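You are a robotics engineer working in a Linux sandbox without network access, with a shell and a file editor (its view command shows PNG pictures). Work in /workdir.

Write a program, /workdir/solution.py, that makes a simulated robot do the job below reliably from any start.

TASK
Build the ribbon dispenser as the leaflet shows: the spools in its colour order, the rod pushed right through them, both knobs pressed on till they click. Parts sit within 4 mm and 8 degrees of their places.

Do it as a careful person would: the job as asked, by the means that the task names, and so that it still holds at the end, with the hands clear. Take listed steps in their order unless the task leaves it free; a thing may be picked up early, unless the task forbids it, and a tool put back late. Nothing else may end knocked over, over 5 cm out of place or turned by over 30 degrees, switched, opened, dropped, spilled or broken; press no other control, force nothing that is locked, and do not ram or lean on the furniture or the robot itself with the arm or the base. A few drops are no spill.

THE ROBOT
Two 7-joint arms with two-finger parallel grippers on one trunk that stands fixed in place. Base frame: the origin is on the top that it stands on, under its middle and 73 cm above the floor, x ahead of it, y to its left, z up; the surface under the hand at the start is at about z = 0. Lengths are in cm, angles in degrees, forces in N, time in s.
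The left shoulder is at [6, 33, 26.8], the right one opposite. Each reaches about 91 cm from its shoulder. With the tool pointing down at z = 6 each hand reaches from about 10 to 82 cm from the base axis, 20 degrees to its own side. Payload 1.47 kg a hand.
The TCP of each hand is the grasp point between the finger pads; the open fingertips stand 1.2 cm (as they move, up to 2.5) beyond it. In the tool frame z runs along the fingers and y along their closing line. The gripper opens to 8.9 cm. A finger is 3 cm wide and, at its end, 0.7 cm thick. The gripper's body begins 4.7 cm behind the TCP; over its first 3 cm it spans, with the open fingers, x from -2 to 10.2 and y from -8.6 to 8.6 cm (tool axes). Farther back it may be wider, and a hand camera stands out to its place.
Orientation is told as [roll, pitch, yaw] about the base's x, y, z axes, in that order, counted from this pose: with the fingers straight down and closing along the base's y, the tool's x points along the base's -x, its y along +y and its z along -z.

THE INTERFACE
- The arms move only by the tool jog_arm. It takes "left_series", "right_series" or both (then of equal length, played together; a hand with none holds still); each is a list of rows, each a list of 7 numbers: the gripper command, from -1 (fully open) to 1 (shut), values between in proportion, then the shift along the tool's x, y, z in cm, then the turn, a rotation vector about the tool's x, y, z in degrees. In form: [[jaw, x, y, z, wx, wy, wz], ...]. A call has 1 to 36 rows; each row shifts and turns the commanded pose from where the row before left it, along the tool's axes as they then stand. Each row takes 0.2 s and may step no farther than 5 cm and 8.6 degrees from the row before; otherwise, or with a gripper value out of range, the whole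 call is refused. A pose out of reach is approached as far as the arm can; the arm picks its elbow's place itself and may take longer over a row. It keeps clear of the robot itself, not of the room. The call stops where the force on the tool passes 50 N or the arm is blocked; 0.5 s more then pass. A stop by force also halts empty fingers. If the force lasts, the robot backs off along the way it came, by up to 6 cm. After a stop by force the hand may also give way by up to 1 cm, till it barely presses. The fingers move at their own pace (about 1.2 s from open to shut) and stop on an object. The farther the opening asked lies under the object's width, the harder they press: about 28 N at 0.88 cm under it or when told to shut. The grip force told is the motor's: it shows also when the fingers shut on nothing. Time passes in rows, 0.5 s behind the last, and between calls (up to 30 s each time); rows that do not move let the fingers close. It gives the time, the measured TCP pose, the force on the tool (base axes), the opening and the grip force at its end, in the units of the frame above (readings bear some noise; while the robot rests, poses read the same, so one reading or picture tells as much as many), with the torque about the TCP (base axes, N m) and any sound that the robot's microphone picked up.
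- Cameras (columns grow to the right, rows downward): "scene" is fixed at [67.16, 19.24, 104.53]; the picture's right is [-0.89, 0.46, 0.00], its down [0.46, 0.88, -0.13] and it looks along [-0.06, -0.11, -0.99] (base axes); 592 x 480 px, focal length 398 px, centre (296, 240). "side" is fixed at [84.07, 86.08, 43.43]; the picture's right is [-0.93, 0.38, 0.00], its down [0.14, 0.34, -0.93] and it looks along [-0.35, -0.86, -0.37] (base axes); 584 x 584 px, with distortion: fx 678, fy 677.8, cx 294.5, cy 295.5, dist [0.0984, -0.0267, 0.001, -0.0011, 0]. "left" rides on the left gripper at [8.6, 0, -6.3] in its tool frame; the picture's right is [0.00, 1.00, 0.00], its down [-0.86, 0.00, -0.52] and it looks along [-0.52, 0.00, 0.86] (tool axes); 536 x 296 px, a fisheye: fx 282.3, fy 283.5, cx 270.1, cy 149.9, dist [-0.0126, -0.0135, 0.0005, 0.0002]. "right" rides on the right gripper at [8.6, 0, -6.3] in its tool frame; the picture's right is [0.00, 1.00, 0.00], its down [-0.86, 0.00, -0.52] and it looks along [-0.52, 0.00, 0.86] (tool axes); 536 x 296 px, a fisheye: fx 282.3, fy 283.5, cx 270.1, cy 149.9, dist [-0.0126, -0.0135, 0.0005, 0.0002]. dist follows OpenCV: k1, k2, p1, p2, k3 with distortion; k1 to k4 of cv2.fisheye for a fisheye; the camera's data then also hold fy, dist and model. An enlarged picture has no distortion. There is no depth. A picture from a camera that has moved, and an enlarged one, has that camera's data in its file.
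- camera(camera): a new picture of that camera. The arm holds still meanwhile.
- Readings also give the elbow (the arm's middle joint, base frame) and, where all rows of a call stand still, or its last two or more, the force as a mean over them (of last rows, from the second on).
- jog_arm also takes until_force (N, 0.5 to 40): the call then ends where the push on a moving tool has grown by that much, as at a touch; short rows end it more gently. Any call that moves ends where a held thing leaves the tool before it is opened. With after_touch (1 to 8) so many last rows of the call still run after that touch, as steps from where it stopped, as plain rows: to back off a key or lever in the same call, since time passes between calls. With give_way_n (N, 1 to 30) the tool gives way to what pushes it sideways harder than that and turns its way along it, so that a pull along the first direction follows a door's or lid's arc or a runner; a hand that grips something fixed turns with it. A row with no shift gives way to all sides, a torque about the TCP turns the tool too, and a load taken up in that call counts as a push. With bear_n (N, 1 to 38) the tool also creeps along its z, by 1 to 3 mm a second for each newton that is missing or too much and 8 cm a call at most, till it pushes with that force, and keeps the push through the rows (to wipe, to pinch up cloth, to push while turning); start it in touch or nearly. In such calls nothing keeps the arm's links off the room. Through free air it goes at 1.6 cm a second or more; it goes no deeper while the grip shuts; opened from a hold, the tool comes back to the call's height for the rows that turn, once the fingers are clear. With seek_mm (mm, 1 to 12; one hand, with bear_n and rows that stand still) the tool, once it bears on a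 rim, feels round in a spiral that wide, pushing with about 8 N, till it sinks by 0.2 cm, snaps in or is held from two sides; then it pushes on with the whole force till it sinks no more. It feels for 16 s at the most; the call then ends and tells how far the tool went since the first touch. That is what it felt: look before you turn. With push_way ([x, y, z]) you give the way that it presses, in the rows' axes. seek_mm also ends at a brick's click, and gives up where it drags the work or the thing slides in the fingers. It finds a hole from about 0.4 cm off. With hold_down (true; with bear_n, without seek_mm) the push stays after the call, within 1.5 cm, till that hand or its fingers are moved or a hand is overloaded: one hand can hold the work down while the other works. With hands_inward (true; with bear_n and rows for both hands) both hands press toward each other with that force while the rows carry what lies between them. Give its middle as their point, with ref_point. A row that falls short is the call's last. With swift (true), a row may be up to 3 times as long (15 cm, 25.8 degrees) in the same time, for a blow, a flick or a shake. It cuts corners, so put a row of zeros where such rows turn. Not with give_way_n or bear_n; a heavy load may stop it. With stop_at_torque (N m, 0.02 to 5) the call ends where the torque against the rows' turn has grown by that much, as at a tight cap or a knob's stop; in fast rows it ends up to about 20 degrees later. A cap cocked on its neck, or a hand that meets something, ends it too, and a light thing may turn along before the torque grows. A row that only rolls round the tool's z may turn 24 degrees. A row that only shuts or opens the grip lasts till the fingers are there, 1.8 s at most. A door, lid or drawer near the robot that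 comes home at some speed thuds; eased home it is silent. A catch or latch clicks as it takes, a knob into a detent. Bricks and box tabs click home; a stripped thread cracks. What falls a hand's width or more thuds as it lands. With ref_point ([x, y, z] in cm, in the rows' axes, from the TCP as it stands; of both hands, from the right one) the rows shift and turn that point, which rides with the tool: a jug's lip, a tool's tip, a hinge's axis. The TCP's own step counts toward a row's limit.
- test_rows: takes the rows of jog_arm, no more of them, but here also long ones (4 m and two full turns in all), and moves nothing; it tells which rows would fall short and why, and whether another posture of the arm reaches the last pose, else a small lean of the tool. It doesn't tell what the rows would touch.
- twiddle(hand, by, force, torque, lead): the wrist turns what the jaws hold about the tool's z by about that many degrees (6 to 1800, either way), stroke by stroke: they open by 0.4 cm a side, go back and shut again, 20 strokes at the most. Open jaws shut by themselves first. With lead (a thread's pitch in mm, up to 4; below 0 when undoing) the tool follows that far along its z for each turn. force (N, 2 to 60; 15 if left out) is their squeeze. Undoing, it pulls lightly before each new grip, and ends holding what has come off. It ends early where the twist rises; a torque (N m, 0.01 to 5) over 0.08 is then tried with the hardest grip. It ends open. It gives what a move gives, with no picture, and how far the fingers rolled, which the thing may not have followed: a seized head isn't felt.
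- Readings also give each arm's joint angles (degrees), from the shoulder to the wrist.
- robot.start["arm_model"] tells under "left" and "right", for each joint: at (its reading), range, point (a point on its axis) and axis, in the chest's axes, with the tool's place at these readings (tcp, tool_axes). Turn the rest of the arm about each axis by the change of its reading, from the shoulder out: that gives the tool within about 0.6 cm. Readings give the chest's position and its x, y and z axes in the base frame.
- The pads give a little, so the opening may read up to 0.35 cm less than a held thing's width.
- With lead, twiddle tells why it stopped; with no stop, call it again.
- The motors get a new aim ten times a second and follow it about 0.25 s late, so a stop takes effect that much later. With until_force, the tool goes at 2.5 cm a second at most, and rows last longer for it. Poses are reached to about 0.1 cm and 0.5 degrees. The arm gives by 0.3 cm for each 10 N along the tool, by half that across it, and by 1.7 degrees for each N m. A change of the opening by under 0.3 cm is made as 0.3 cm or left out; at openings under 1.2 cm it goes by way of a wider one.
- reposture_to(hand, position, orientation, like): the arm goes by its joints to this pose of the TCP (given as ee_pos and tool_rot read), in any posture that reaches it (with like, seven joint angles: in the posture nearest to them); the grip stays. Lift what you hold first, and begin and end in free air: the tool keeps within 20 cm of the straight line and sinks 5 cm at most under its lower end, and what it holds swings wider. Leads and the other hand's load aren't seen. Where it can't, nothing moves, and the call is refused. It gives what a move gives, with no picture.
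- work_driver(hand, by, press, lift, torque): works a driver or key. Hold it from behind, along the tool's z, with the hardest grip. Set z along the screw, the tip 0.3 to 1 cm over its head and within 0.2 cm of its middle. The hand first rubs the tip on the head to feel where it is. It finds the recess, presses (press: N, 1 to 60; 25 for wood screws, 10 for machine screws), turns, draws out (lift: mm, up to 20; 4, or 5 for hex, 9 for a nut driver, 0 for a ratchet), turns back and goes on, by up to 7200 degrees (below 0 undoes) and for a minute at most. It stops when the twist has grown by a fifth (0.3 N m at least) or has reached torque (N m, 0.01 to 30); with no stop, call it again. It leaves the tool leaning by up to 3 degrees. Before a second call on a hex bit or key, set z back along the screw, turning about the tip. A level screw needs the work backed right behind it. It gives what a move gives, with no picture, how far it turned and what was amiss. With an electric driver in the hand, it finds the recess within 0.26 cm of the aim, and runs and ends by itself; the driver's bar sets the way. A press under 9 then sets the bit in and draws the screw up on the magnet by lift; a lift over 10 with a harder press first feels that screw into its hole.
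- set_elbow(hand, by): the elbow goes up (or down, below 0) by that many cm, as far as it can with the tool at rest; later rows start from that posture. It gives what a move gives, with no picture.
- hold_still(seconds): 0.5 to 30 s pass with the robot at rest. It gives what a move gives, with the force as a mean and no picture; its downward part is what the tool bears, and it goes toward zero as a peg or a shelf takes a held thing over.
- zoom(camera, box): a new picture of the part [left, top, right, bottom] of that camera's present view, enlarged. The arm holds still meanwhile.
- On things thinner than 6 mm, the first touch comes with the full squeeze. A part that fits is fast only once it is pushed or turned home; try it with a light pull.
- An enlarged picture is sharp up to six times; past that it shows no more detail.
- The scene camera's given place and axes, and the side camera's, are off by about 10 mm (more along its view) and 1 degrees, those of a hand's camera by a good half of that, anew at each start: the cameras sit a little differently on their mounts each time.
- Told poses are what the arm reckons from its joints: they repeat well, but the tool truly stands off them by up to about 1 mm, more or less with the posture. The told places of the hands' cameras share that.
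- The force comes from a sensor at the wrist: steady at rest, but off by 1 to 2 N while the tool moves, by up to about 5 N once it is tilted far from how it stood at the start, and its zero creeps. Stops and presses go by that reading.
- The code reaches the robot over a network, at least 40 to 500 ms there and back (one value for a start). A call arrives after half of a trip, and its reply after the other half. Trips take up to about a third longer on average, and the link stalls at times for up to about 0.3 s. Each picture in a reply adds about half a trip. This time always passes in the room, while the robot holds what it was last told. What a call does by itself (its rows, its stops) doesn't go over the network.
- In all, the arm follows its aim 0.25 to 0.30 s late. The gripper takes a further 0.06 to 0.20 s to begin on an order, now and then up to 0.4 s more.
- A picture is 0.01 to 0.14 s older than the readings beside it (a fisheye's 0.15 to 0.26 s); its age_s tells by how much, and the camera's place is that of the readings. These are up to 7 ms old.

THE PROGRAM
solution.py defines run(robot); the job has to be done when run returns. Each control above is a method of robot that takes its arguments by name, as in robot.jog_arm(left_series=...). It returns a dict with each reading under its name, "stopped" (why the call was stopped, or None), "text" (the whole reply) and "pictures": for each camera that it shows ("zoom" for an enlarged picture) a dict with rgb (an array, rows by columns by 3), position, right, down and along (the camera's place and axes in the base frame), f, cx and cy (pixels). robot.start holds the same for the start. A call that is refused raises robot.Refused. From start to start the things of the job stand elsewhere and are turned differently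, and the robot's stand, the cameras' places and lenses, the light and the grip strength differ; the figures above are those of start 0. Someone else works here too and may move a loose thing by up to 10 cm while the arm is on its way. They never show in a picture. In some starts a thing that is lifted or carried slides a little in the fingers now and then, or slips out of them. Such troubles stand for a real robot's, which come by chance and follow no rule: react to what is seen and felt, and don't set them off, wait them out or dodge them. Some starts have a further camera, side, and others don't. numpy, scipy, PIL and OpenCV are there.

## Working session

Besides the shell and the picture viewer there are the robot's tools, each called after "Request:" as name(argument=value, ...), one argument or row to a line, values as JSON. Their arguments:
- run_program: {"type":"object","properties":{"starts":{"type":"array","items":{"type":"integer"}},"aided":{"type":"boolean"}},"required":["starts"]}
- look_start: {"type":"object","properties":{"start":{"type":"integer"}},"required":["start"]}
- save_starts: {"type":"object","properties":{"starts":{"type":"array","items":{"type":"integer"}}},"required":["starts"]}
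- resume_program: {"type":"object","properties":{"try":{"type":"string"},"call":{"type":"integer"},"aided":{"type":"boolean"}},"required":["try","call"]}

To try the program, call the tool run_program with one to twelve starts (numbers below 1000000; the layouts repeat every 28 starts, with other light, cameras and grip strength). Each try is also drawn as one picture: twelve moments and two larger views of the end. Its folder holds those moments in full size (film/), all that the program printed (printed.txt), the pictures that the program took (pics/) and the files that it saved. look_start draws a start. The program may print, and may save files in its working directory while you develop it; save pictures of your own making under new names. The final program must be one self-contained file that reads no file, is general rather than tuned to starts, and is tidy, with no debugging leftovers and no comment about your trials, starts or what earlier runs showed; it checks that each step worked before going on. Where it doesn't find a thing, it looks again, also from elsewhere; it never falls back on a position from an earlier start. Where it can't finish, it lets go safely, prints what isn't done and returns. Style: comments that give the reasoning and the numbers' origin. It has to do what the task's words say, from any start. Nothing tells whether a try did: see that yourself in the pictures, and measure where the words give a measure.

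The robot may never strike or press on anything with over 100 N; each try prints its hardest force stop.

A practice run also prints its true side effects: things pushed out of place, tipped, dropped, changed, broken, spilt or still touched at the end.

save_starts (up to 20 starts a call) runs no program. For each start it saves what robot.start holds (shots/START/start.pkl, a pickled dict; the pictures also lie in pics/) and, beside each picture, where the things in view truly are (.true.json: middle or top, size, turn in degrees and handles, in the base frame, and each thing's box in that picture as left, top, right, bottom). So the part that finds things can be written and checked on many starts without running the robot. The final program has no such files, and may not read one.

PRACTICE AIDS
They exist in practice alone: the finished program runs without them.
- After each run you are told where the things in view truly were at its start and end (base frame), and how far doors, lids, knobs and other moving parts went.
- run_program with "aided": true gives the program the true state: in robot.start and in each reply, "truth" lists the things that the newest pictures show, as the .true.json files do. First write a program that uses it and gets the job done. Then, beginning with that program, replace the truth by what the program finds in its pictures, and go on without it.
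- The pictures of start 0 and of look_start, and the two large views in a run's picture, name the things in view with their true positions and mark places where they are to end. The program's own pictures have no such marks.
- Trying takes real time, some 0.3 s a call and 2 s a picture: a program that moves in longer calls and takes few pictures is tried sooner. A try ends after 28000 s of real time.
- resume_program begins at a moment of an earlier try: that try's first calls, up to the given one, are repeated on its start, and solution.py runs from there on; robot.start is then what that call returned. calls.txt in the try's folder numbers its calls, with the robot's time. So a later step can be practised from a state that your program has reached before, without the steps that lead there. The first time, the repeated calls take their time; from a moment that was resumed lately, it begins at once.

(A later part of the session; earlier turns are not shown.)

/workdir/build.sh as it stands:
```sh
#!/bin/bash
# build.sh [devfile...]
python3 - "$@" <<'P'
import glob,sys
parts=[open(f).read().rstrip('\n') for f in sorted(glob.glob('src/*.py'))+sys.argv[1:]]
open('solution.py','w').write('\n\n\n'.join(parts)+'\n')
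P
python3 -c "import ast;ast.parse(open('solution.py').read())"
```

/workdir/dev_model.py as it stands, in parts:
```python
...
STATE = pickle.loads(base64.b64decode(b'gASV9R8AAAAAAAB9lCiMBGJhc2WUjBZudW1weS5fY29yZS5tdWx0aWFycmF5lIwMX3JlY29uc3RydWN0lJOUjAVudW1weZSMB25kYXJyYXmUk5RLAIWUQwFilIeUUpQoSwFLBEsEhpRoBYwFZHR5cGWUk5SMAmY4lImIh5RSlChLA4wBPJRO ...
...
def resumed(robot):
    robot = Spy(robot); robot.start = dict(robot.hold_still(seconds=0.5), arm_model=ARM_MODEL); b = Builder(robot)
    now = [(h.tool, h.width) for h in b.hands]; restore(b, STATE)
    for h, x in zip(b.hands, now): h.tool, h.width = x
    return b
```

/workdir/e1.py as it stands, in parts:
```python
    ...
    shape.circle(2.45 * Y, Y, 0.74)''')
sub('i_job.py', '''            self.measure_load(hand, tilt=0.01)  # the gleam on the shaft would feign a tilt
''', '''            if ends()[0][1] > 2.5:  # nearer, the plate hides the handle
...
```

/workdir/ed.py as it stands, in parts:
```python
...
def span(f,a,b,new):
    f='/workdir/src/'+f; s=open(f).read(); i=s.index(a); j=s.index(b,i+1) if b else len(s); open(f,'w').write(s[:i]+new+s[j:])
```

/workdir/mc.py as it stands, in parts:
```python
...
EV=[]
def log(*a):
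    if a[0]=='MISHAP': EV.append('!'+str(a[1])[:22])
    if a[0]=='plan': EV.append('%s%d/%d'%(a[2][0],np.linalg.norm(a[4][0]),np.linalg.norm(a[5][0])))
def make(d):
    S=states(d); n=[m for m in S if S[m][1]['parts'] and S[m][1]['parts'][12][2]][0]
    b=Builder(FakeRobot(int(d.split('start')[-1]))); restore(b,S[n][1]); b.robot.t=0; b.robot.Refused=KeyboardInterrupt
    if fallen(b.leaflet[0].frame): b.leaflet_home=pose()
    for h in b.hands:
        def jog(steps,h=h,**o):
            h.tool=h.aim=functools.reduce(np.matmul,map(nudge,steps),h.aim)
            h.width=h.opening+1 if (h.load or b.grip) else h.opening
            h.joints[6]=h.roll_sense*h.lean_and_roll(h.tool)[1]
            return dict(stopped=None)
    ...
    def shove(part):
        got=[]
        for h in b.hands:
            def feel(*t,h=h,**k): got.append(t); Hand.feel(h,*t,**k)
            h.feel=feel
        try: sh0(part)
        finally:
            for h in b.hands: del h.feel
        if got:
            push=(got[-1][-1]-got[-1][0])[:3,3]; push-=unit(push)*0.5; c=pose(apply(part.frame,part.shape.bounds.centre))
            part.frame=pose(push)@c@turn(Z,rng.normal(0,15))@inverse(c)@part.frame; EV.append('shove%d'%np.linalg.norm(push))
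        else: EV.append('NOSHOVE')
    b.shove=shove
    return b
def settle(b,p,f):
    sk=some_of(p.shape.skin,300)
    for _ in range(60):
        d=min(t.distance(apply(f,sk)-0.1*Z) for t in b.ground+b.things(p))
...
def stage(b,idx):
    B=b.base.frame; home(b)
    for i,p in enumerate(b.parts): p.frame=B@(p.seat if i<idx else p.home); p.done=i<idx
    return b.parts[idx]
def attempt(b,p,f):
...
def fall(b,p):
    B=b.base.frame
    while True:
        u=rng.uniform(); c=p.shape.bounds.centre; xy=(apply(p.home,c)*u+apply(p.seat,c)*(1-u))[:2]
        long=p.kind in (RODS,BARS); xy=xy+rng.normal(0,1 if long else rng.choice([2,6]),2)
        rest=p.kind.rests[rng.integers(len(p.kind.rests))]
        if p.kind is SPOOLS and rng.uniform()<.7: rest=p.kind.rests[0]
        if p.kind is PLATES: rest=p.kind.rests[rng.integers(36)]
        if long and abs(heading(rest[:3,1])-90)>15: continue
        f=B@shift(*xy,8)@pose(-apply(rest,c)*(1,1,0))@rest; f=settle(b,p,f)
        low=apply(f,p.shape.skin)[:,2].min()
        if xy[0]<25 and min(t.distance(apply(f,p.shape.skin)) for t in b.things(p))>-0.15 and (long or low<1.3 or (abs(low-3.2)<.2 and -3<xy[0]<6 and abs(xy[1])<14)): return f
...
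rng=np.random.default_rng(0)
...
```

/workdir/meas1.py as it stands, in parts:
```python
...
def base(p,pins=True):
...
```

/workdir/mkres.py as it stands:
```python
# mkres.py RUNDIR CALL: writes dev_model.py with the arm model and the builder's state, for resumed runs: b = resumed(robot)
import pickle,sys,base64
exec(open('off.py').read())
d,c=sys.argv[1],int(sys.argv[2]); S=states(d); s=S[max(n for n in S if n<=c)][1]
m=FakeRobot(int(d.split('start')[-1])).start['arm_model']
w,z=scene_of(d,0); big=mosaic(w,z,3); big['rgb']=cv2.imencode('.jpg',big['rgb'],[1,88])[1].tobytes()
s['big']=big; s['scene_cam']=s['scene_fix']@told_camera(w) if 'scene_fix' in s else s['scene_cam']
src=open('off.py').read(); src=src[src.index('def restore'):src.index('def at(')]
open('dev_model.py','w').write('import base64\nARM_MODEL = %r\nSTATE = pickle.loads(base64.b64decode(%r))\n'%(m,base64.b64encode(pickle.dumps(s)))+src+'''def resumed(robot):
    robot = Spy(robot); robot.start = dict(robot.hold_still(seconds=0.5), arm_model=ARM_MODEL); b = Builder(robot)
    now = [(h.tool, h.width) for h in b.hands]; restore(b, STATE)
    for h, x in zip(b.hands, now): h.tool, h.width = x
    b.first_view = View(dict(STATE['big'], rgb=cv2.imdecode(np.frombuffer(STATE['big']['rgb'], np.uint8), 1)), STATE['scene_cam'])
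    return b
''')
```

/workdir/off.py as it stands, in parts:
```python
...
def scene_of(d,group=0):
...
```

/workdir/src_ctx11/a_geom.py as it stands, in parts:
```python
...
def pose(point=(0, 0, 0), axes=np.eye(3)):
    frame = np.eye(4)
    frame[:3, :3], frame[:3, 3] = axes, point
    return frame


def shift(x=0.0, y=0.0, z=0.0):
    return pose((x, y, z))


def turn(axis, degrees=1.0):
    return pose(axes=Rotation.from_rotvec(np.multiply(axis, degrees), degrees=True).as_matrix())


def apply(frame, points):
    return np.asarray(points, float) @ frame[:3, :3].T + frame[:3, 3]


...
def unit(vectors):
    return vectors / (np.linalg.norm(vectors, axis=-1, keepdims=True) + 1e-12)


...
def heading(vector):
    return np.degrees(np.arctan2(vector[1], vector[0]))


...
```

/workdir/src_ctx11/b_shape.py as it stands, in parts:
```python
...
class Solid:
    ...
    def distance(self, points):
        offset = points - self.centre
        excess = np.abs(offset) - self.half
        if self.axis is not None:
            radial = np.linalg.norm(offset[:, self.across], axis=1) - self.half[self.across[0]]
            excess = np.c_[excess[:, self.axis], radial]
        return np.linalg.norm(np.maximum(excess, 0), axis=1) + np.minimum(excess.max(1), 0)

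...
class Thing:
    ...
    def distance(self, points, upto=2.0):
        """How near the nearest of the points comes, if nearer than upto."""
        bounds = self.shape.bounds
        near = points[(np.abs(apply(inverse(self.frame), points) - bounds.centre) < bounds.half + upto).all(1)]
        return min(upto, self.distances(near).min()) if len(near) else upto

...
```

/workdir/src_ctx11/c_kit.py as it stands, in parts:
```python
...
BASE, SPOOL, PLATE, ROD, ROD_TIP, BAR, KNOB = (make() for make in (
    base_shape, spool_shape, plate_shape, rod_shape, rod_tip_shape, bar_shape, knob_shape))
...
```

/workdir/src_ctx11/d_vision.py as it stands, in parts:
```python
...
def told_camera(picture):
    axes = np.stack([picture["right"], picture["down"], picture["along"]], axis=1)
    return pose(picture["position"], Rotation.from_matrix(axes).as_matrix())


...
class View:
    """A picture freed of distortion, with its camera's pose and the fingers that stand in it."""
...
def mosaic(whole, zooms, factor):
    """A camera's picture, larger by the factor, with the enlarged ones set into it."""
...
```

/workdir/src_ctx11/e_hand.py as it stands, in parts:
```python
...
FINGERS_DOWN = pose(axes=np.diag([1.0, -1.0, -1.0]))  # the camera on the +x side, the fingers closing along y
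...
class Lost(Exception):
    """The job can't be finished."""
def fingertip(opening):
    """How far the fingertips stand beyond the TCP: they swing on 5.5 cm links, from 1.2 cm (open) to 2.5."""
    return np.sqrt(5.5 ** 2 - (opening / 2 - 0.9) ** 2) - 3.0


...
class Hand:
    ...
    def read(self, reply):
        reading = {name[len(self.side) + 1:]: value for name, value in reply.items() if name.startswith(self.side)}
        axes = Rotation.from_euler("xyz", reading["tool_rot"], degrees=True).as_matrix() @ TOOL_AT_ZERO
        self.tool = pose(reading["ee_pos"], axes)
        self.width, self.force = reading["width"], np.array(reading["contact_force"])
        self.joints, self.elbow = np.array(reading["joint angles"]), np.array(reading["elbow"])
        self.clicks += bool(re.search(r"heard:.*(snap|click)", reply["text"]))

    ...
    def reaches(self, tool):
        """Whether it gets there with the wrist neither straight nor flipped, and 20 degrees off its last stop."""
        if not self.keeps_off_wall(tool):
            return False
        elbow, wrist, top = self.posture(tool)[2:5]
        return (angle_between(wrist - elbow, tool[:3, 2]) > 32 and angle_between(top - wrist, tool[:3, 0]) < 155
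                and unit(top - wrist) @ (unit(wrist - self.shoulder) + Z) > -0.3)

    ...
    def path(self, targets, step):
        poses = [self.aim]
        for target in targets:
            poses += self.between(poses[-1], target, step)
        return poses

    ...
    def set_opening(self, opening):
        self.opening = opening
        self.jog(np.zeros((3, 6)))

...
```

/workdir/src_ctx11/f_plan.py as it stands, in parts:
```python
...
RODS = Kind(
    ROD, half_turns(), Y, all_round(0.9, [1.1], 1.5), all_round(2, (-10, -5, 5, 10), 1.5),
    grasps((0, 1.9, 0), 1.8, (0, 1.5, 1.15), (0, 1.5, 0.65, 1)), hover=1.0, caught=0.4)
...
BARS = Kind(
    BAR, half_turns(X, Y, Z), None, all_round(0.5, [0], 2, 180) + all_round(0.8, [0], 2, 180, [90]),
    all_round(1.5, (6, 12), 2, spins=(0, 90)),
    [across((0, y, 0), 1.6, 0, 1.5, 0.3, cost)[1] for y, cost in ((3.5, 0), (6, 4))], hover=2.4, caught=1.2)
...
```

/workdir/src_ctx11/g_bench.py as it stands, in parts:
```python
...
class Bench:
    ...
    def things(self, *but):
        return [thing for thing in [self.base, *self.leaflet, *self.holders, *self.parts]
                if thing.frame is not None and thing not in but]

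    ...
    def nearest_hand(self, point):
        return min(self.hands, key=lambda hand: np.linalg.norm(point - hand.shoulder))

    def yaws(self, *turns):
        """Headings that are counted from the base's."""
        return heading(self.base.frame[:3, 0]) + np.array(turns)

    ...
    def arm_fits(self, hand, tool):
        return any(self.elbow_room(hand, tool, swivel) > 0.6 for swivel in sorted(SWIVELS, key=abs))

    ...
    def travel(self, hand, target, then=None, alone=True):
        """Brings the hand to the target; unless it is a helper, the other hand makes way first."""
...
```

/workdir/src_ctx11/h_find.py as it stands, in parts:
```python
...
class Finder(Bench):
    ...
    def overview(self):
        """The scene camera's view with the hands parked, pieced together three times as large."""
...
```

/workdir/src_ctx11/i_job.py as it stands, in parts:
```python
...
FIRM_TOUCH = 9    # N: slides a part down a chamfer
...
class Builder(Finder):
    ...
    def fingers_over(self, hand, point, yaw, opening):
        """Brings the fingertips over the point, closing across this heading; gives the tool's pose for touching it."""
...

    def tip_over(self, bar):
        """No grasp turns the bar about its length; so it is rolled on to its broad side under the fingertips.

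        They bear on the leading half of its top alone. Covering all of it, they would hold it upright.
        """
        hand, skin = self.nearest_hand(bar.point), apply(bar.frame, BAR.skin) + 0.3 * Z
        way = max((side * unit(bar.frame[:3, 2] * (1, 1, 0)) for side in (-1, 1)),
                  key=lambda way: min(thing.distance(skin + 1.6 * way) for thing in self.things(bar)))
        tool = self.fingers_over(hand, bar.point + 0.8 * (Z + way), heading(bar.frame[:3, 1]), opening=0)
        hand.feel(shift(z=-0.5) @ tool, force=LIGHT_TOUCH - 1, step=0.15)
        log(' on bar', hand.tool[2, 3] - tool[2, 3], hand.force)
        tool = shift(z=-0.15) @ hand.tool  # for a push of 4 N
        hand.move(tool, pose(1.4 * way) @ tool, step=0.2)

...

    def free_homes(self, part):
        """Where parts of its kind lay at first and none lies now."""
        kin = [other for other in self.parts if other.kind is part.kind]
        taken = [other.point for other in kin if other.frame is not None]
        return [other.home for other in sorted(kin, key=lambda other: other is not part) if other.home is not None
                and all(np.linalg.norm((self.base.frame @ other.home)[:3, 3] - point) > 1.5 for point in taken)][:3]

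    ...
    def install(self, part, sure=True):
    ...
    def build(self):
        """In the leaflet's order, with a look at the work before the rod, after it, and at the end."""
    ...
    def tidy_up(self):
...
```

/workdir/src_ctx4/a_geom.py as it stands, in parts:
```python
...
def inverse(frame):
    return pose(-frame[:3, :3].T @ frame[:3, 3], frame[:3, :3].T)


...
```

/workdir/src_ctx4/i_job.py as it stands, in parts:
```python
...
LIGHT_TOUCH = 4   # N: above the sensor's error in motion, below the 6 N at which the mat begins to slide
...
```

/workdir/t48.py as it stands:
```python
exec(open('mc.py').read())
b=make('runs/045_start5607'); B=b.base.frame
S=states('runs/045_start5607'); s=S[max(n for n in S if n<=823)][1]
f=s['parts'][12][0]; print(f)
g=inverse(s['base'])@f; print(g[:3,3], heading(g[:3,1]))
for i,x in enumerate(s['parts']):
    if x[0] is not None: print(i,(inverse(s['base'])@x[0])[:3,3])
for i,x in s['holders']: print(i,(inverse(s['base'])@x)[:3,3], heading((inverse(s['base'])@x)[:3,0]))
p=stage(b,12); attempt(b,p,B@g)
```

View /workdir/runs/045_start5607/film.png

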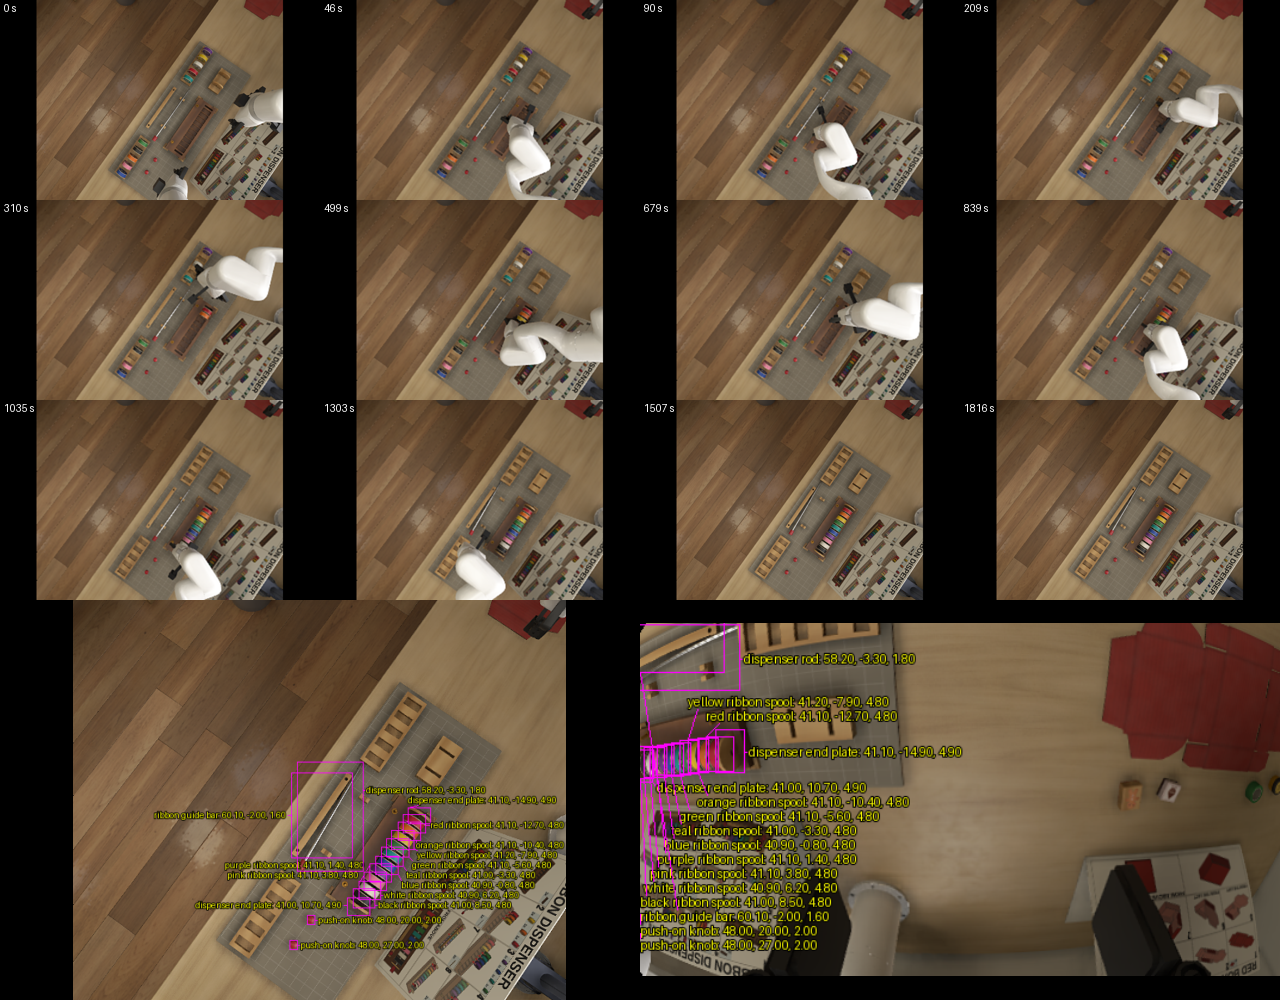

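```bash
cd /workdir && python3 - <<'E'
s=open('mc.py').read()
s=s.replace("S[m][1]['parts'][12][2]][0]","S[m][1]['parts'][11][2]][0]")
open('mc.py','w').write(s)
E
python3 t48.py
```

```text
[[ 1.  -0.1  0.  57.2]
 [ 0.1  1.  -0.   9.4]
 [ 0.   0.   1.   2. ]
 [ 0.   0.   0.   1. ]]
[16.1 11.3 -1.4] 94.83063963651321
0 [  0.  -10.6   1.5]
1 [ 0.  -8.3  1.5]
2 [ 0.  -5.9  1.5]
3 [ 0.  -3.5  1.5]
4 [ 0.  -1.2  1.5]
5 [0.  1.2 1.5]
6 [0.  3.5 1.5]
7 [0.  5.9 1.5]
8 [0.  8.3 1.5]
9 [ 0.  10.6  1.5]
10 [  0.  -12.8   1.5]
11 [ 0.  12.8  1.5]
12 [16.1 11.3 -1.4]
13 [18.8 -0.  -1.7]
14 [ 6.8 22.  -2.2]
15 [ 6.8 29.  -2.2]
0 [ 16.1 -26.9  -2.2] -0.9044515095505282
0 [16.1 31.2 -2.2] -0.03026890140453361
1 [  2.8 -26.9  -2.2] 0.008373917885138252
2 [12.8 -1.2 -2.2] -0.03246635025661792
rod [17.1 -1.1 -1.6] [ 5.  1. -0.] LOST 't be put in its place NOSHOVE !no grasp for the rod w NOSHOVE !no grasp for the rod w NOSHOVE !no grasp for the rod w NOSHOVE !no grasp for the rod w NOSHOVE !no grasp for the rod w NOSHOVE !no grasp for the rod w NOSHOVE !no grasp for the rod w 132s
```

```bash
cd /workdir && cat src/h_find.py
```

```text
# --------------------------------------------------------------------------------------------------
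# Finding the base, the leaflet and the parts
# --------------------------------------------------------------------------------------------------

CELL = 10  # of a search: within it a part looks much the same from the camera
OVER_THE_MAT = grid(range(-3, 20, CELL), range(-35, 36, CELL), [-BASE_HEIGHT])
OVER_THE_TABLE = grid(range(-28, 23, CELL), range(-85, 86, CELL), [-BASE_HEIGHT])  # as far as the arms reach
RIBBON_BAND = np.vstack([apply(turn(Y, spin), grid([2.31], spread(0.35, 0.35), [0])) for spin in range(0, 360, 10)])
SEEN = 0.4           # true fits have a quality of 0.55 to 0.95, those that arise by chance under 0.3
PLAINLY_SEEN = 0.65  # more than a long part gets where it is fitted some way along itself


def fallen(board):
    """Whether the leaflet lies on its back: board and foot then form a tent."""
    return board[2, 2] < 0


def read_order(view, board):
    """The colours in the leaflet's drawing from above, from the rod's tip to its handle; None if they aren't plain."""
    swatch = grid([0], spread(0.15, 0.15), spread(0.8, 0.4))
    paper, *colours = (view.colour(apply(board, spots))
                       for spots in [LEAFLET_PAPER, *[swatch + spot for spot in LEAFLET_SPOOLS]])
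    if any(colour is None for colour in [paper, *colours]):
        return None
    names = name_ribbons(colours - paper + (0.85, 0, 0), list(RIBBONS))  # paper is that much brighter than the mat
    return list(names.values()) if len(names) == len(colours) else None


class Finder(Bench):
    def __init__(self, robot):
        super().__init__(robot)
        self.first_view = None  # the scene camera's, with its true pose

    # ---- Views

    def overview(self):
        """The scene camera's view with the hands parked, pieced together three times as large."""
        for hand in self.hands:
            self.park(hand)
        whole = self.robot.camera(camera="scene")["pictures"]["scene"]
        third = np.array(whole["rgb"].shape[1::-1]) / 3
        boxes = [np.r_[np.floor(third * tile), np.ceil(third * tile + third - 0.01)] for tile in np.ndindex(3, 3)]
        zooms = [self.robot.zoom(camera="scene", box=box.astype(int).tolist())["pictures"]["zoom"] for box in boxes]
        view = View(mosaic(whole, zooms, 3), told_camera(whole))
        for hand in self.hands:
            spine = np.vstack([hand.posture(hand.tool, hand.swivel()), apply(hand.tool, -5 * Z)])
            view.leave_out(np.vstack(np.linspace(spine[:-1], spine[1:], 12)), LINK_RADIUS)
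        return view

    def high_views(self):
        """The hands' views from a height that is safe while nothing is known yet."""
        for aside, hand in itertools.product((5, 25), self.hands):
            self.away.discard(hand)
            hand.move(shift(55, aside * np.sign(hand.shoulder[1]), PARK_HEIGHT) @ FINGERS_DOWN)
            view = hand.look()
            self.park(hand)
            yield view

    def sweep(self, xs=(12, -4), ys=(-27, 0, 27), distance=34):
        """The hands' views of these spots; by default those of the mat, piece by piece."""
        for x, y in itertools.product(xs, ys):
            spot = apply(self.base.frame, (x, y, 0))
            hand = self.nearest_hand(spot)
            if self.go_and_see(hand, spot, self.yaws(0, 45, -45, 180), (-20, -30, 0), distance):
                yield hand.look()

    def surveys(self):
        """New views, each with the cells to search in it, the most promising first.

        The scene camera's also tells whether the base or the leaflet has been moved.
        """
        if self.first_view:
            view = self.overview()
            view.camera = self.first_view.camera
            self.track_base(view)
            self.see_leaflet(view, self.leaflet[0].frame)
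            for view.earlier, cells in ((self.first_view, OVER_THE_TABLE), (None, OVER_THE_MAT)):
                yield view, cells
        for view in itertools.chain(self.sweep(), self.sweep((8, -16), (-60, 60), 42)):
            middle = view.eye - view.camera[:3, 2] * view.eye[2] / view.camera[2, 2]
            yield view, OVER_THE_TABLE[np.linalg.norm(apply(self.base.frame, OVER_THE_TABLE) - middle, axis=1) < 30]

    # ---- The base and the leaflet

    def see_base(self, view):
        """The base in the scene camera's view, whose told height and tilt may be off."""
        fits = []
        for guess in filter(None, (self.base, find_base(view))):
            ray = (guess.point - view.eye) / (guess.point - view.eye)[2]
            frames = [pose((height - guess.point[2]) * ray) @ guess.frame @ turn(Z, spin)
                      for height in self.base.point[2] + spread(4, 1) for spin in spread(1, 0.5)]
            fits.append(best_fit(BASE, frames, grid(spread(0.8, 0.1), spread(0.8, 0.1), [0]), [view],
                                 (1, 1, 2, 1, 1, 1), self.leaflet, blur=0.1))
        fit = max(fits, key=lambda fit: fit.quality)
        view.grey = mat_hue(view, fit.frame)
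        return fit

    def track_base(self, view):
        """Notes if the mat has been pushed: the base, with all that sits on it, is looked for near by, then farther."""
        work, fits = Shape(), []
        for shape, offset in [(BASE, 0 * Z), *[(part.shape, part.seat[:3, 3]) for part in self.parts if part.done]]:
            work.include(shape, offset)
        for cells, reach, step, spin in (([0], 0.8, 0.1, 1), (spread(20, CELL), CELL / 2, 0.4, 12)):
            frames = [pose(cell) @ self.base.frame @ turn(Z, angle)
                      for cell in grid(cells, cells, [0]) for angle in spread(spin, 5 * step)]
            fits.append(best_fit(work, frames, grid(spread(reach, step), spread(reach, step), [0]), [view],
                                 (1, 1, 0.02, 0.01, 0.01, 1), self.leaflet, blur=0.8 * step, tries=5))
            if fits[-1].quality > PLAINLY_SEEN:
                break
        fit = max(fits, key=lambda fit: fit.quality)
        log('survey', fit.quality, difference(self.base.frame, fit.frame))
        if fit.quality > SEEN and max(np.divide(apart(fit.frame, self.base.frame), (0.25, 0.7))) > 1:
            self.move_base(fit.frame @ inverse(self.base.frame))
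        view.grey = mat_hue(view, self.base.frame)

    def set_leaflet(self, board, doubt=0):
        """While its place is in doubt, it stands in the way at all the corners of that range."""
        offsets = np.unique(grid((-doubt, doubt), (-doubt, doubt), [doubt / 2]), axis=0)
        self.leaflet = [Thing(shape, pose(offset) @ frame) for offset in offsets
                        for shape, frame in ((LEAFLET, board), (LEAFLET_FOOT, board @ LEAFLET_TO_FOOT))]

    def see_leaflet(self, view, guess):
        pivot, tilt, offsets = pose(guess[:3, 3]), 0, grid(*[spread(2, 0.4)] * 3)
        if fallen(guess):  # it may be propped up on other things, or have been slid
            tilt, offsets = 4, grid(*[spread(6, 0.5)] * 2, (LEAFLET_FALLEN - guess)[2, 3] + spread(0.5, 0.5))
        frames = [pivot @ turn(angles) @ inverse(pivot) @ guess
                  for angles in grid(spread(tilt, 2), spread(tilt, 2), spread(2 * tilt, 2))]
        slack = (1, 1, 1, 0.5 + tilt / 2, 0.5 + tilt / 2, 2)
        fit = best_fit(LEAFLET, frames, offsets, [view], slack, blur=0.25, pivot=pivot)
        log('leaflet', fit.quality, fit.point)
        fit = fit if fit.quality > SEEN else find_leaflet(view)
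        if fit:
            self.set_leaflet(fit.frame)
        return fit

    def colour_order(self, views, board):
        """As the leaflet shows it in these views, or else from near by."""
        def close_views():
            spot = apply(board, LEAFLET_SPOOLS[4])
            for hand in self.hands:
                if self.go_and_see(hand, spot, [heading(board[:3, 1]) + yaw for yaw in (-90, 90)], (15, 0), 32):
                    yield hand.look()

        for view in itertools.chain(views, close_views()):
            if (fit := self.see_leaflet(view, board)) and (colours := read_order(view, fit.frame)):
                return colours
        raise Mishap("the leaflet can't be read")

    # ---- The first survey

    def take_stock(self):
        view, self.holders, self.parts = self.overview(), [], []
        self.base.frame, board = (self.roughly(find, view) for find in (find_base, find_leaflet))
        self.ground = [Thing(shape, self.base.frame) for shape in (MAT, TABLE)]
        self.set_leaflet(board, doubt=2.5)  # as far as the scene camera's told pose may lead astray
        self.calibrate(self.hands[0])

        seen, views = self.see_base(view), []
        log('align', seen.quality, difference(self.base.frame, seen.frame))
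        if seen.quality > SEEN:
            correction = self.base.frame @ inverse(seen.frame)
            view.camera, board = correction @ view.camera, correction @ board
            self.first_view, views = view, [view]
        self.parts = parts_in_order(self.colour_order(views, board))
        self.calibrate(self.hands[1])

        wanted = [RACK, RACK, PLATE_STAND, ROD_RESTS]
        for view in itertools.chain(views, self.sweep()):
            wanted = [holder for holder in wanted if not self.find_holder(view, holder)]
            self.find_loose_parts(view)
            if not wanted:
                break

    def roughly(self, find, view):
        for fit in filter(None, map(find, itertools.chain([view], self.high_views()))):
            return fit.frame
        raise Mishap("the base or the leaflet is nowhere to be seen")

    def find_holder(self, view, holder):
        """Notes the holder, and the parts that its slots are seen to hold; False if it isn't in view."""
        def contents(block):
            slots = [Thing(holder.part, block.frame @ pose(slot)) for slot in holder.slots]
            return [Fit(slot.shape, slot.frame, [view], (0.1, 0.1, 0.02, 0.3, 0.3, 1),
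                        [*self.things(), block, *[other for other in slots if other is not slot]]) for slot in slots]

        fits = self.search(view, holder.filled, all_round(0, [0], 2.5, holder.sweep), OVER_THE_MAT, "beech")
        log('holder', [(round(float(f.quality), 2), f.point) for f in fits[:2]])
        if not fits:
            return False
        # A rack fits nearly as well one slot farther on, but then an end slot is empty.
        self.holders.append(max((Thing(holder.shape, fit.frame) for fit in fits),
                                key=lambda block: sum(fit.quality for fit in contents(block))))
        fits = [fit for fit in contents(self.holders[-1]) if fit.quality > SEEN]
        log('  slots', [round(float(f.quality), 2) for f in fits])
        parts = [part for part in self.parts if part.shape is holder.part and part.frame is None]
        pairs = zip(parts, fits)
        if holder is RACK:
            paints = {part.paint: part for part in parts}
            mat = view.colour(apply(self.holders[-1].frame, grid((-4.5, 4.5), spread(9, 1), [0])))[0]
            colours = [view.colour(apply(fit.frame, RIBBON_BAND), fits + self.holders) - (mat, 0, 0) for fit in fits]
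            pairs = [(paints[name], fits[index]) for index, name in name_ribbons(colours, list(paints)).items()]
        for part, fit in pairs:
            part.frame, part.home = fit.frame, inverse(self.base.frame) @ fit.frame
        return True

    def find_loose_parts(self, view):
        for part in self.parts:
            if part.kind in (BARS, KNOBS) and part.frame is None:
                upright = [rest for rest in part.kind.rests if rest[2, 2] > 0.99]
                for fit in self.search(view, part.shape, upright, OVER_THE_MAT, part.paint)[:1]:
                    part.frame, part.home = fit.frame, inverse(self.base.frame) @ fit.frame
                    log('loose', part.name, fit.quality, fit.point)

    # ---- Searching

    def search(self, view, shape, lies, cells, paint, rise=0):
        """Where the shape is seen to lie in one of these ways, apart from all that is known; the surest first.

        It may lie on other things, up to rise cm nearer to the camera.
        """
        view.discount(self.things())
        offsets = grid(spread(CELL / 2 + 0.1, 0.3), spread(CELL / 2 + 0.1, 0.3), [0]) @ self.base.frame[:3, :3].T
        likely, tried, fits = [], [], []
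        for cell in cells:
            cell = self.base.frame @ pose(cell)
            if sample(view.heeded, view.project(cell[:3, 3] + offsets)[None]).any():
                likely += scan(shape, [cell @ lie for lie in lies], offsets, [view], 0.18, paint=paint, peaks=2)[:20]
        for _, frame in sorted(likely, key=lambda entry: -entry[0]):
            if len(fits) < 8 and sum(apart(frame, other)[0] < 1.5 for other in tried) < 2 and self.vacant(shape, frame):
                tried.append(frame)
                frame = self.on_top(shape, frame, unit(view.eye - frame[:3, 3]), rise)
                fits.append(Fit(shape, frame, [view], (0.3, 0.3, 0.03, 0.3, 0.3, 4), self.things(),
                                reach=0.3, pivot=pose(frame[:3, 3])))
        view.discount([])
        log('  search', [round(float(f.quality), 2) for f in fits])
        return sorted((fit for fit in fits if fit.quality > SEEN), key=lambda fit: -fit.quality)

    def vacant(self, shape, frame):
        """Whether it may lie there: no known part that looks like it takes up a good share of its room."""
        skin = apply(frame, some_of(shape.skin, 60))
        return all(np.mean(part.distances(skin) < 0.1) < 0.35 for part in self.parts
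                   if part.frame is not None and (part.shape is shape or part.paint == shape.paint))

    def on_top(self, shape, frame, ray, rise):
        """The pose, moved along the ray till it lies within no known thing."""
        skin = apply(frame, some_of(shape.skin, 60))
        free = (step for step in np.arange(0, rise, 0.3)
                if all(thing.distance(skin + step * ray) > -0.25 for thing in self.things()))
        return pose(next(free, 0) * ray) @ frame

    def examine(self, part, guess, ray=None):
        """Looks from three sides whether the part is about there, or some way along the ray; its fit, or None."""
        bounds, skin = part.shape.bounds, some_of(part.shape.skin, 60)
        centre, views = apply(guess, bounds.centre), []
        hand = self.nearest_hand(centre)
        for roll in (-80, 0, 80):
            yaws = [heading(centre - hand.shoulder) + share * roll for share in (1, 0.5, 1.5)]
            if self.go_and_see(hand, centre, yaws, (0, -20, -40), 19 + 1.2 * bounds.half.max()):
                views.append(hand.look(surroundings(apply(guess, skin), 2)))
        if len(views) < 2:
            return None
        frames = [pose(centre, (self.base.frame @ lie)[:3, :3]) @ pose(-bounds.centre)
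                  for lie in part.kind.rests + part.kind.leanings]
        frames = [frame for frame in frames if Thing(part.shape, guess).distances(apply(frame, skin)).max() < 2.2]
        depths = spread(0.9, 0.3)[:, None] * Z if ray is None else spread(2.7, 0.3)[:, None] * unit(ray)
        offsets = (grid(spread(0.6, 0.2), spread(0.6, 0.2), [0]) + depths[:, None]).reshape(-1, 3)
        slack = (0.5, 0.5, 0.5, 10, 10, 10)
        fit = best_fit(part.shape, [guess, *frames], offsets, views, slack, self.things(), tries=8)
        if part.kind in (RODS, BARS) and not (fit := self.match_ends(fit, views, slack)):
            return None
        log('examine', part.name, fit.quality, difference(self.base.frame, fit.frame))
        colours = [view.colour(apply(fit.frame, part.shape.painted), [fit, *self.things()]) for view in views]
        hue, slack = PAINTS[part.paint]
        log('   colours', colours)
        if (fit.quality < SEEN or not self.vacant(part.shape, fit.frame)
                or all(colour is None or np.linalg.norm(colour[1:] - hue) > slack + 0.12 for colour in colours)):
            return None
        return fit

    def match_ends(self, fit, views, slack):
        """A long part fits any long edge. Gives a fit near by that its ends bear out as well, or None."""
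        for _ in range(2):
            frames = [fit.frame @ turn(Y, spin) for spin in spread(90 * (fit.shape is BAR), 7.5)]
            offsets = grid(spread(0.45, 0.15), spread(2, 0.15), spread(0.45, 0.15)) @ fit.frame[:3, :3].T
            fit = max(fit, best_fit(fit.shape, frames, offsets, views, slack, self.things(), tries=5),
                      key=lambda fit: fit.quality)
        moved = [Fit(fit.shape, fit.frame @ shift(y=along), views, [1e-4] * 6, self.things()) for along in (-1.5, 1.5)]
        log('  ends', fit.quality, [round(float(f.quality), 2) for f in moved])
        return fit if all(fit.quality > other.quality + 0.12 for other in moved) else None

    def sightings(self, part, last):
        """What close looks show at the places where the part may be, the likeliest first."""
        kind, tried = part.kind, []
        for count, (view, cells) in enumerate(self.surveys()):
            if count == 0 and last is not None:
                yield self.examine(part, last)
            for lies, paint in ((kind.rests, part.paint), (kind.leanings, part.paint), (kind.rests, None)):
                for fit in self.search(view, part.shape, lies, cells, paint, rise=9)[:3]:
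                    if all(apart(fit.frame, other)[0] > 1.5 for other in tried):
                        tried.append(fit.frame)
                        yield self.examine(part, fit.frame, fit.point - view.eye)
            for place in (part.seat, part.home):  # between its neighbours, little of it shows from far
                if count == 0 and place is not None:
                    yield self.examine(part, self.base.frame @ place)

    def locate(self, part):
        """Finds a part that may have been moved or have fallen. A middling fit counts if no better one turns up."""
        last, part.frame, fits = part.frame, None, []
        for fit in filter(None, self.sightings(part, last)):
            fits.append(fit)
            if fit.quality > PLAINLY_SEEN:
                break
        if not fits:
            raise Lost(f"the {part.name} is nowhere to be seen")
        part.frame = max(fits, key=lambda fit: fit.quality).frame
```

```bash
cd /workdir && cat > e24.py <<'E'
from ed import sub, span
span('i_job.py', '    def tip_over(self, bar):', '    def free_homes(self, part):', '''    def drag(self, spot, yaw, way):
        """Shut fingers bear lightly on the spot and take it along."""
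        hand = self.nearest_hand(spot)
        tool = self.fingers_over(hand, spot, yaw, opening=0)
        hand.feel(shift(z=-0.5) @ tool, force=LIGHT_TOUCH - 1, step=0.15)
        log(' on top', hand.tool[2, 3] - tool[2, 3], hand.force)
        tool = shift(z=-0.15) @ hand.tool  # for a push of 4 N
        hand.feel(tool, pose(way) @ tool, force=FIRM_TOUCH, step=0.2)
        log(' dragged', hand.tool[:3, 3] - tool[:3, 3], way, hand.force)

    def tip_over(self, bar):
        """No grasp turns the bar about its length; so it is rolled on to its broad side under the fingertips.

        They bear on the leading half of its top alone. Covering all of it, they would hold it upright.
        """
        skin = apply(bar.frame, BAR.skin) + 0.3 * Z
        way = max((side * unit(bar.frame[:3, 2] * (1, 1, 0)) for side in (-1, 1)),
                  key=lambda way: min(thing.distance(skin + 1.6 * way) for thing in self.things(bar)))
        self.drag(bar.point + 0.8 * (Z + way), heading(bar.frame[:3, 1]), 1.4 * way)

    def shove(self, part):
        """Brings a part that lies too near something out into the open: from behind or, failing that, by its top."""
        def room(points):
            return min(thing.distance(points + 0.3 * Z, 3) for thing in self.things(part))

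        def free(tool, push):
            return all(hand.reaches(tool) and self.room(tool, 0, part) > 0.1 and self.arm_fits(hand, tool)
                       for tool in (pose(offset) @ tool for offset in np.linspace(0, push, 9)))

        hand, skin = self.nearest_hand(part.point), apply(part.frame, part.shape.skin)
        near = skin[np.linalg.norm(skin - part.point, axis=1) < 5]  # of a long part, the stretch where it is held
        middle, least = (skin.min(0) + skin.max(0)) / 2, min(room(skin), 0) - 0.15
        pushes = [length * turn(Z, yaw)[:3, 0] for length in (4, 8, 12) for yaw in self.yaws(*range(0, 360, 15))]
        pushes = [push for push in pushes if all(room(skin + offset) > least for offset in np.linspace(0, push, 9)[1:])]
        pushes.sort(key=lambda push: room(near + push), reverse=True)
        outward = unit(np.cross(middle - hand.shoulder, Z))  # leaning about this, the fingers reach farther
        for lean, push, aside, roll in itertools.product((0, 30), pushes, (0, -1.2, 1.2), (90, -90)):
            behind = turn(Z, heading(push)) @ shift(((skin - middle) @ unit(push)).min() - 1.5, aside) @ turn(Z, roll)
            start = (pose(middle + behind[:3, 3]) @ turn(outward, lean)
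                     @ pose((fingertip(0) - 0.05) * Z, behind[:3, :3]) @ FINGERS_DOWN)
            if free(start, push):
                hand.opening = 0
                self.travel(hand, shift(z=5) @ start, then=start)
                hand.set_opening(0)
                hand.feel(start, pose(push) @ start, force=LIGHT_TOUCH + 1)
                return
        top = near[near[:, 2] > near[:, 2].max() - 0.1].mean(0)
        for push, yaw in itertools.product(pushes, self.yaws(*range(0, 360, 45))):
            if free(pose(top + fingertip(0) * Z) @ turn(Z, yaw) @ FINGERS_DOWN, push):
                return self.drag(top, yaw, push)

''')
E
cat ed.py; python3 e24.py; grep -n "def free_homes" -B3 -A2 src/i_job.py
python3 - <<'E'
s=open('/workdir/mc.py').read()
s=s.replace("push=(got[-1][-1]-got[-1][0])[:3,3]; push-=unit(push)*0.5;","push=(got[-1][-1]-got[-1][0])[:3,3]; dr=len(got)>1; push-=unit(push)*0.5;")
s=s.replace("turn(Z,rng.normal(0,15))@inverse(c)@part.frame; EV.append('shove%d'%np.linalg.norm(push))","turn(Z,rng.normal(0,2 if part.kind in (RODS,BARS) else 15))@inverse(c)@part.frame; EV.append(('drag%d' if dr else 'shove%d')%np.linalg.norm(push))")
s=s.replace("else: EV.append('NOSHOVE')","else: EV.append('NOSHOVE'); raise Lost('noshove')")
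s=s.replace("rng.normal(0,1 if long else","rng.normal(0,3 if long else")
open('/workdir/mc.py','w').write(s)
E
python3 t48.py | tail -1
```

```text
def sub(f,a,b):
    f='/workdir/src/'+f; s=open(f).read(); assert s.count(a)==1,(f,a,s.count(a)); open(f,'w').write(s.replace(a,b))
def span(f,a,b,new):
    f='/workdir/src/'+f; s=open(f).read(); i=s.index(a); j=s.index(b,i+1) if b else len(s); open(f,'w').write(s[:i]+new+s[j:])
419-            if free(pose(top + fingertip(0) * Z) @ turn(Z, yaw) @ FINGERS_DOWN, push):
420-                return self.drag(top, yaw, push)
421-
422:    def free_homes(self, part):
423-        """Where parts of its kind lay at first and none lies now."""
424-        kin = [other for other in self.parts if other.kind is part.kind]
rod [17.1 -1.1 -1.6] [ 5.  1. -0.] ok drag3 !no grasp for the rod w l0/0 25s
```

```bash
cd /workdir; (timeout 560 python3 mc.py runs/045_start5607 1 25 r > a.txt 2>&1 &); timeout 560 python3 mc.py runs/045_start5607 2 25 b > b.txt 2>&1; sleep 5; cut -c1-170 a.txt b.txt
```

```text
0 rod [13.  -3.   0.6] [-12.   1.  -0.] ok l1/0 2s
1 rod [1.4 1.  5.4] [-3.  1.  0.] ok l1/0 1s
2 rod [ 3.5 -4.5  3.1] [ 3.  1. -0.] ok shove3 !no grasp for the rod w shove3 !no grasp for the rod w shove11 !no grasp for the rod w l5/0 67s
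3 rod [ 4.  -1.3  5.1] [-13.   1.   0.] ok l1/0 1s
4 rod [ 2.1 -1.   4.8] [-0.  1.  0.] ok l20/0 4s
5 rod [3.3 4.  4.4] [-13.   1.   0.] ok l1/0 1s
6 rod [-0.5 -1.8  4.2] [-15.   1.  -0.] ok l25/0 5s
0 guide bar [ 9.9 -1.3 -1.4] [ 4.  0. 90.] LOST 't be put in its place !the guide bar lay on i !the guide bar lay on i !the guide bar lay on i !the guide bar lay on i !th
1 guide bar [11.1  2.8  0.9] [ 4.  0. 90.] LOST 't be put in its place !the guide bar lay on i !the guide bar lay on i !the guide bar lay on i !the guide bar lay on i !th
2 guide bar [17.5  1.4 -1.4] [-0.  0. 90.] LOST 't be put in its place !the guide bar lay on i !the guide bar lay on i !the guide bar lay on i !the guide bar lay on i !th
3 guide bar [10.9  1.8  0.9] [ 2.  0. 90.] LOST 't be put in its place !the guide bar lay on i !the guide bar lay on i !the guide bar lay on i !the guide bar lay on i !th
4 guide bar [ 9.3 -1.3 -1.7] [2. 0. 0.] ok r0/0 1s
5 guide bar [ 0.4 -0.7  4.5] [12.  0.  0.] ok r0/0 1s
6 guide bar [11.9  4.9  0.9] [ 8.  0. 90.] LOST 't be put in its place !the guide bar lay on i !the guide bar lay on i !the guide bar lay on i !the guide bar lay on i !th
7 guide bar [16.3  1.8 -1.7] [-0.  0.  0.] ok l0/0 1s
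8 guide bar [ 7.9 -1.4 -0.7] [-0.  0.  0.] LOST 't be put in its place shove3 !no grasp for the guide shove3 !no grasp for the guide shove3 !no grasp for the guide shove3
9 guide bar [11.5 -3.6  0.9] [ 2.  0. 90.] LOST 't be put in its place !the guide bar lay on i !the guide bar lay on i !the guide bar lay on i !the guide bar lay on i !th
10 guide bar [ 9.2 -0.4 -1.7] [8. 0. 0.] ok l0/0 1s
11 guide bar [21.5 -6.3 -1.7] [14.  0.  0.] ok r0/0 1s
12 guide bar [16.  -1.4 -1.7] [2. 0. 0.] ok r0/0 1s
13 guide bar [ 5.  -0.6  4. ] [14.  0. 90.] LOST 't be put in its place !the guide bar lay on i !the guide bar lay on i !the guide bar lay on i !the guide bar lay on i !t
14 guide bar [19.9 -5.6 -1.7] [6. 0. 0.] ok r0/0 1s
15 guide bar [20.7  5.  -1.7] [8. 0. 0.] ok l0/0 1s
16 guide bar [12.6  3.3  0.9] [ 4.  0. 90.] LOST 't be put in its place !the guide bar lay on i !the guide bar lay on i !the guide bar lay on i !the guide bar lay on i !t
17 guide bar [8.4 0.8 0.9] [12.  0.  0.] ok r0/0 1s
18 guide bar [ 5.7 -2.9  0.7] [10.  0. 90.] LOST 't be put in its place !the guide bar lay on i !the guide bar lay on i !the guide bar lay on i !the guide bar lay on i !t
19 guide bar [ 7.3 -0.7  2.3] [14.  0. 90.] LOST 't be put in its place !the guide bar lay on i !the guide bar lay on i !the guide bar lay on i !the guide bar lay on i !t
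20 guide bar [18.6  0.9 -1.7] [14.  0.  0.] ok l0/0 2s
21 guide bar [14.3 -6.7  0.6] [6. 0. 0.] ok r0/0 1s
22 guide bar [ 9.8 -1.8 -1.4] [ 2.  0. 90.] LOST 't be put in its place !the guide bar lay on i !the guide bar lay on i !the guide bar lay on i !the guide bar lay on i !t
23 guide bar [10.5 -6.9  0.3] [6. 0. 0.] ok r0/0 1s
24 guide bar [12.4  0.7  0.9] [10.  0. 90.] LOST 't be put in its place !the guide bar lay on i !the guide bar lay on i !the guide bar lay on i !the guide bar lay on i !t
OK 12
```

```bash
cd /workdir && python3 - <<'E'
s=open('mc.py').read()
s=s.replace("    b.shove=shove\n","""    b.shove=shove
    t0=b.tip_over
    def tip(bar): t0(bar); bar.frame=shift(z=.5)@bar.frame@turn(Y,90); EV.append('tip')
    b.tip_over=tip
""")
open('mc.py','w').write(s)
E
sleep 200; cut -c1-220 a.txt; pgrep -fa mc.py
```

```text
0 rod [13.  -3.   0.6] [-12.   1.  -0.] ok l1/0 2s
1 rod [1.4 1.  5.4] [-3.  1.  0.] ok l1/0 1s
2 rod [ 3.5 -4.5  3.1] [ 3.  1. -0.] ok shove3 !no grasp for the rod w shove3 !no grasp for the rod w shove11 !no grasp for the rod w l5/0 67s
3 rod [ 4.  -1.3  5.1] [-13.   1.   0.] ok l1/0 1s
4 rod [ 2.1 -1.   4.8] [-0.  1.  0.] ok l20/0 4s
5 rod [3.3 4.  4.4] [-13.   1.   0.] ok l1/0 1s
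6 rod [-0.5 -1.8  4.2] [-15.   1.  -0.] ok l25/0 5s
7 rod [-1.4 -2.8  4.4] [-4.  1. -0.] ok shove7 !no grasp for the rod w shove11 !no grasp for the rod w l1/0 45s
8 rod [13.8 -4.6  0.3] [10.  1.  0.] ok l1/0 2s
9 rod [ 7.5 -2.1 -0.6] [-0.  1.  0.] ok shove7 !no grasp for the rod w l15/0 22s
10 rod [14.2 -0.8  0.5] [-4.  1. -0.] ok l1/0 2s
11 rod [ 7.4 -2.9  0.1] [2. 1. 0.] ok shove3 !no grasp for the rod w shove7 !no grasp for the rod w shove3 !no grasp for the rod w l1/0 64s
12 rod [1.6 0.1 4.9] [-15.   1.  -0.] ok l1/0 1s
13 rod [7.1 5.4 0.5] [-3.  1.  0.] ok l1/0 1s
14 rod [ 6.2 -3.   0.7] [-0.  1.  0.] ok shove11 !no grasp for the rod w l1/0 20s
15 rod [7.2 3.3 2.5] [-11.   1.  -0.] ok l1/0 1s
16 rod [5.  2.6 3.6] [14.  1.  0.] ok l1/0 1s
17 rod [ 6.5 -3.7  0.5] [-3.  1.  0.] ok shove11 !no grasp for the rod w l1/0 22s
18 rod [ 8.1 -2.1  0.2] [5. 1. 0.] ok shove11 !no grasp for the rod w l1/0 20s
19 rod [3.  1.1 5.4] [-12.   1.  -0.] ok l1/0 1s
20 rod [13.   0.3  0.6] [ 3.  1. -0.] ok l1/0 2s
2927 timeout 560 python3 mc.py runs/045_start5607 1 25 r
```

```bash
cd /workdir && cat > t49.py <<'E'
exec(open('mc.py').read())
b=make('runs/045_start5607'); B=b.base.frame
for k in range(14):
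    rng=np.random.default_rng([int(sys.argv[1]),k]); p=stage(b,12)
    while True:
        f=B@shift(rng.uniform(6,22),rng.normal(13,5),-2.2+0.9)@turn(Z,rng.normal(0,8))@turn(X,1.1)
        if min(t.distance(apply(f,p.shape.skin)) for t in b.things(p))>-0.05: break
    attempt(b,p,f)
E
(timeout 500 python3 t49.py 1 > b.txt 2>&1 &) ; python3 - <<'E'
s=open('/workdir/mkres.py').read()
s=s.replace("w,z=scene_of(d,0); big=mosaic(w,z,3); big['rgb']=cv2.imencode('.jpg',big['rgb'],[1,88])[1].tobytes()\ns['big']=big; s['scene_cam']=s['scene_fix']@told_camera(w) if 'scene_fix' in s else s['scene_cam']\n",
"if os.path.isdir(d+'/pics'):\n    w,z=scene_of(d,0); big=mosaic(w,z,3); big['rgb']=cv2.imencode('.jpg',big['rgb'],[1,88])[1].tobytes(); s['big']=big\n")
s=s.replace("import pickle,sys,base64","import pickle,sys,base64,os")
s=s.replace("    b.first_view = View(dict(STATE['big'], rgb=cv2.imdecode(np.frombuffer(STATE['big']['rgb'], np.uint8), 1)), STATE['scene_cam'])\n",
"    if 'big' in STATE: b.first_view = View(dict(STATE['big'], rgb=cv2.imdecode(np.frombuffer(STATE['big']['rgb'], np.uint8), 1)), STATE['scene_cam'])\n    else: b.first_view = b.overview(); b.first_view.camera = STATE['scene_cam']\n")
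open('/workdir/mkres.py','w').write(s)
E
cat > dev_res.py <<'E'
def run(robot):
    b = resumed(robot)
    rod = b.parts[12]
    with contextlib.suppress(Lost):
        b.install(rod, sure=False)
        b.build()
    b.tidy_up()
    log('END', b.robot.n, b.robot.t, [h.clicks for h in b.hands])
E
python3 mkres.py runs/045_start5607 823 && ./build.sh devlog.py dev_model.py dev_res.py; sed -n 818,826p runs/045_start5607/calls.txt | cut -c1-150; sleep 240; cut -c1-200 b.txt
```

```text
818 1401.7 s hold_still
819 1401.8 s zoom
820 1404.1 s jog_arm
821 1405.2 s hold_still
822 1405.4 s zoom
823 1427.1 s jog_arm
824 1429.8 s jog_arm
825 1431.9 s jog_arm
826 1433.5 s reposture_to
rod [14.8  4.6 -1.5] [3. 1. 0.] ok shove3 !no grasp for the rod w l1/0 24s
rod [ 8.9  3.3 -1.5] [2. 1. 0.] ok l1/0 2s
rod [ 9.3  6.  -1.5] [-5.  1.  0.] ok shove3 !no grasp for the rod w l1/0 23s
rod [24.1  5.2 -1.5] [16.  1.  0.] ok l1/0 2s
rod [14.1 -1.  -1.5] [-10.   1.   0.] LOST noshove NOSHOVE 16s
rod [16.4  3.4 -1.5] [-1.  1.  0.] ok l1/0 2s
rod [16.8  4.6 -1.5] [-2.  1.  0.] ok l1/0 2s
rod [11.2 11.4 -1.5] [-1.  1. -0.] ok shove3 !no grasp for the rod w l5/0 21s
rod [23.4  4.1 -1.5] [12.  1.  0.] ok l1/0 2s
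rod [10.  -0.2 -1.5] [-3.  1.  0.] ok l1/0 2s
rod [21.6  5.  -1.5] [4. 1. 0.] ok shove3 !no grasp for the rod w l5/0 23s
rod [16.3  3.4 -1.5] [0. 1. 0.] ok l1/0 2s
```

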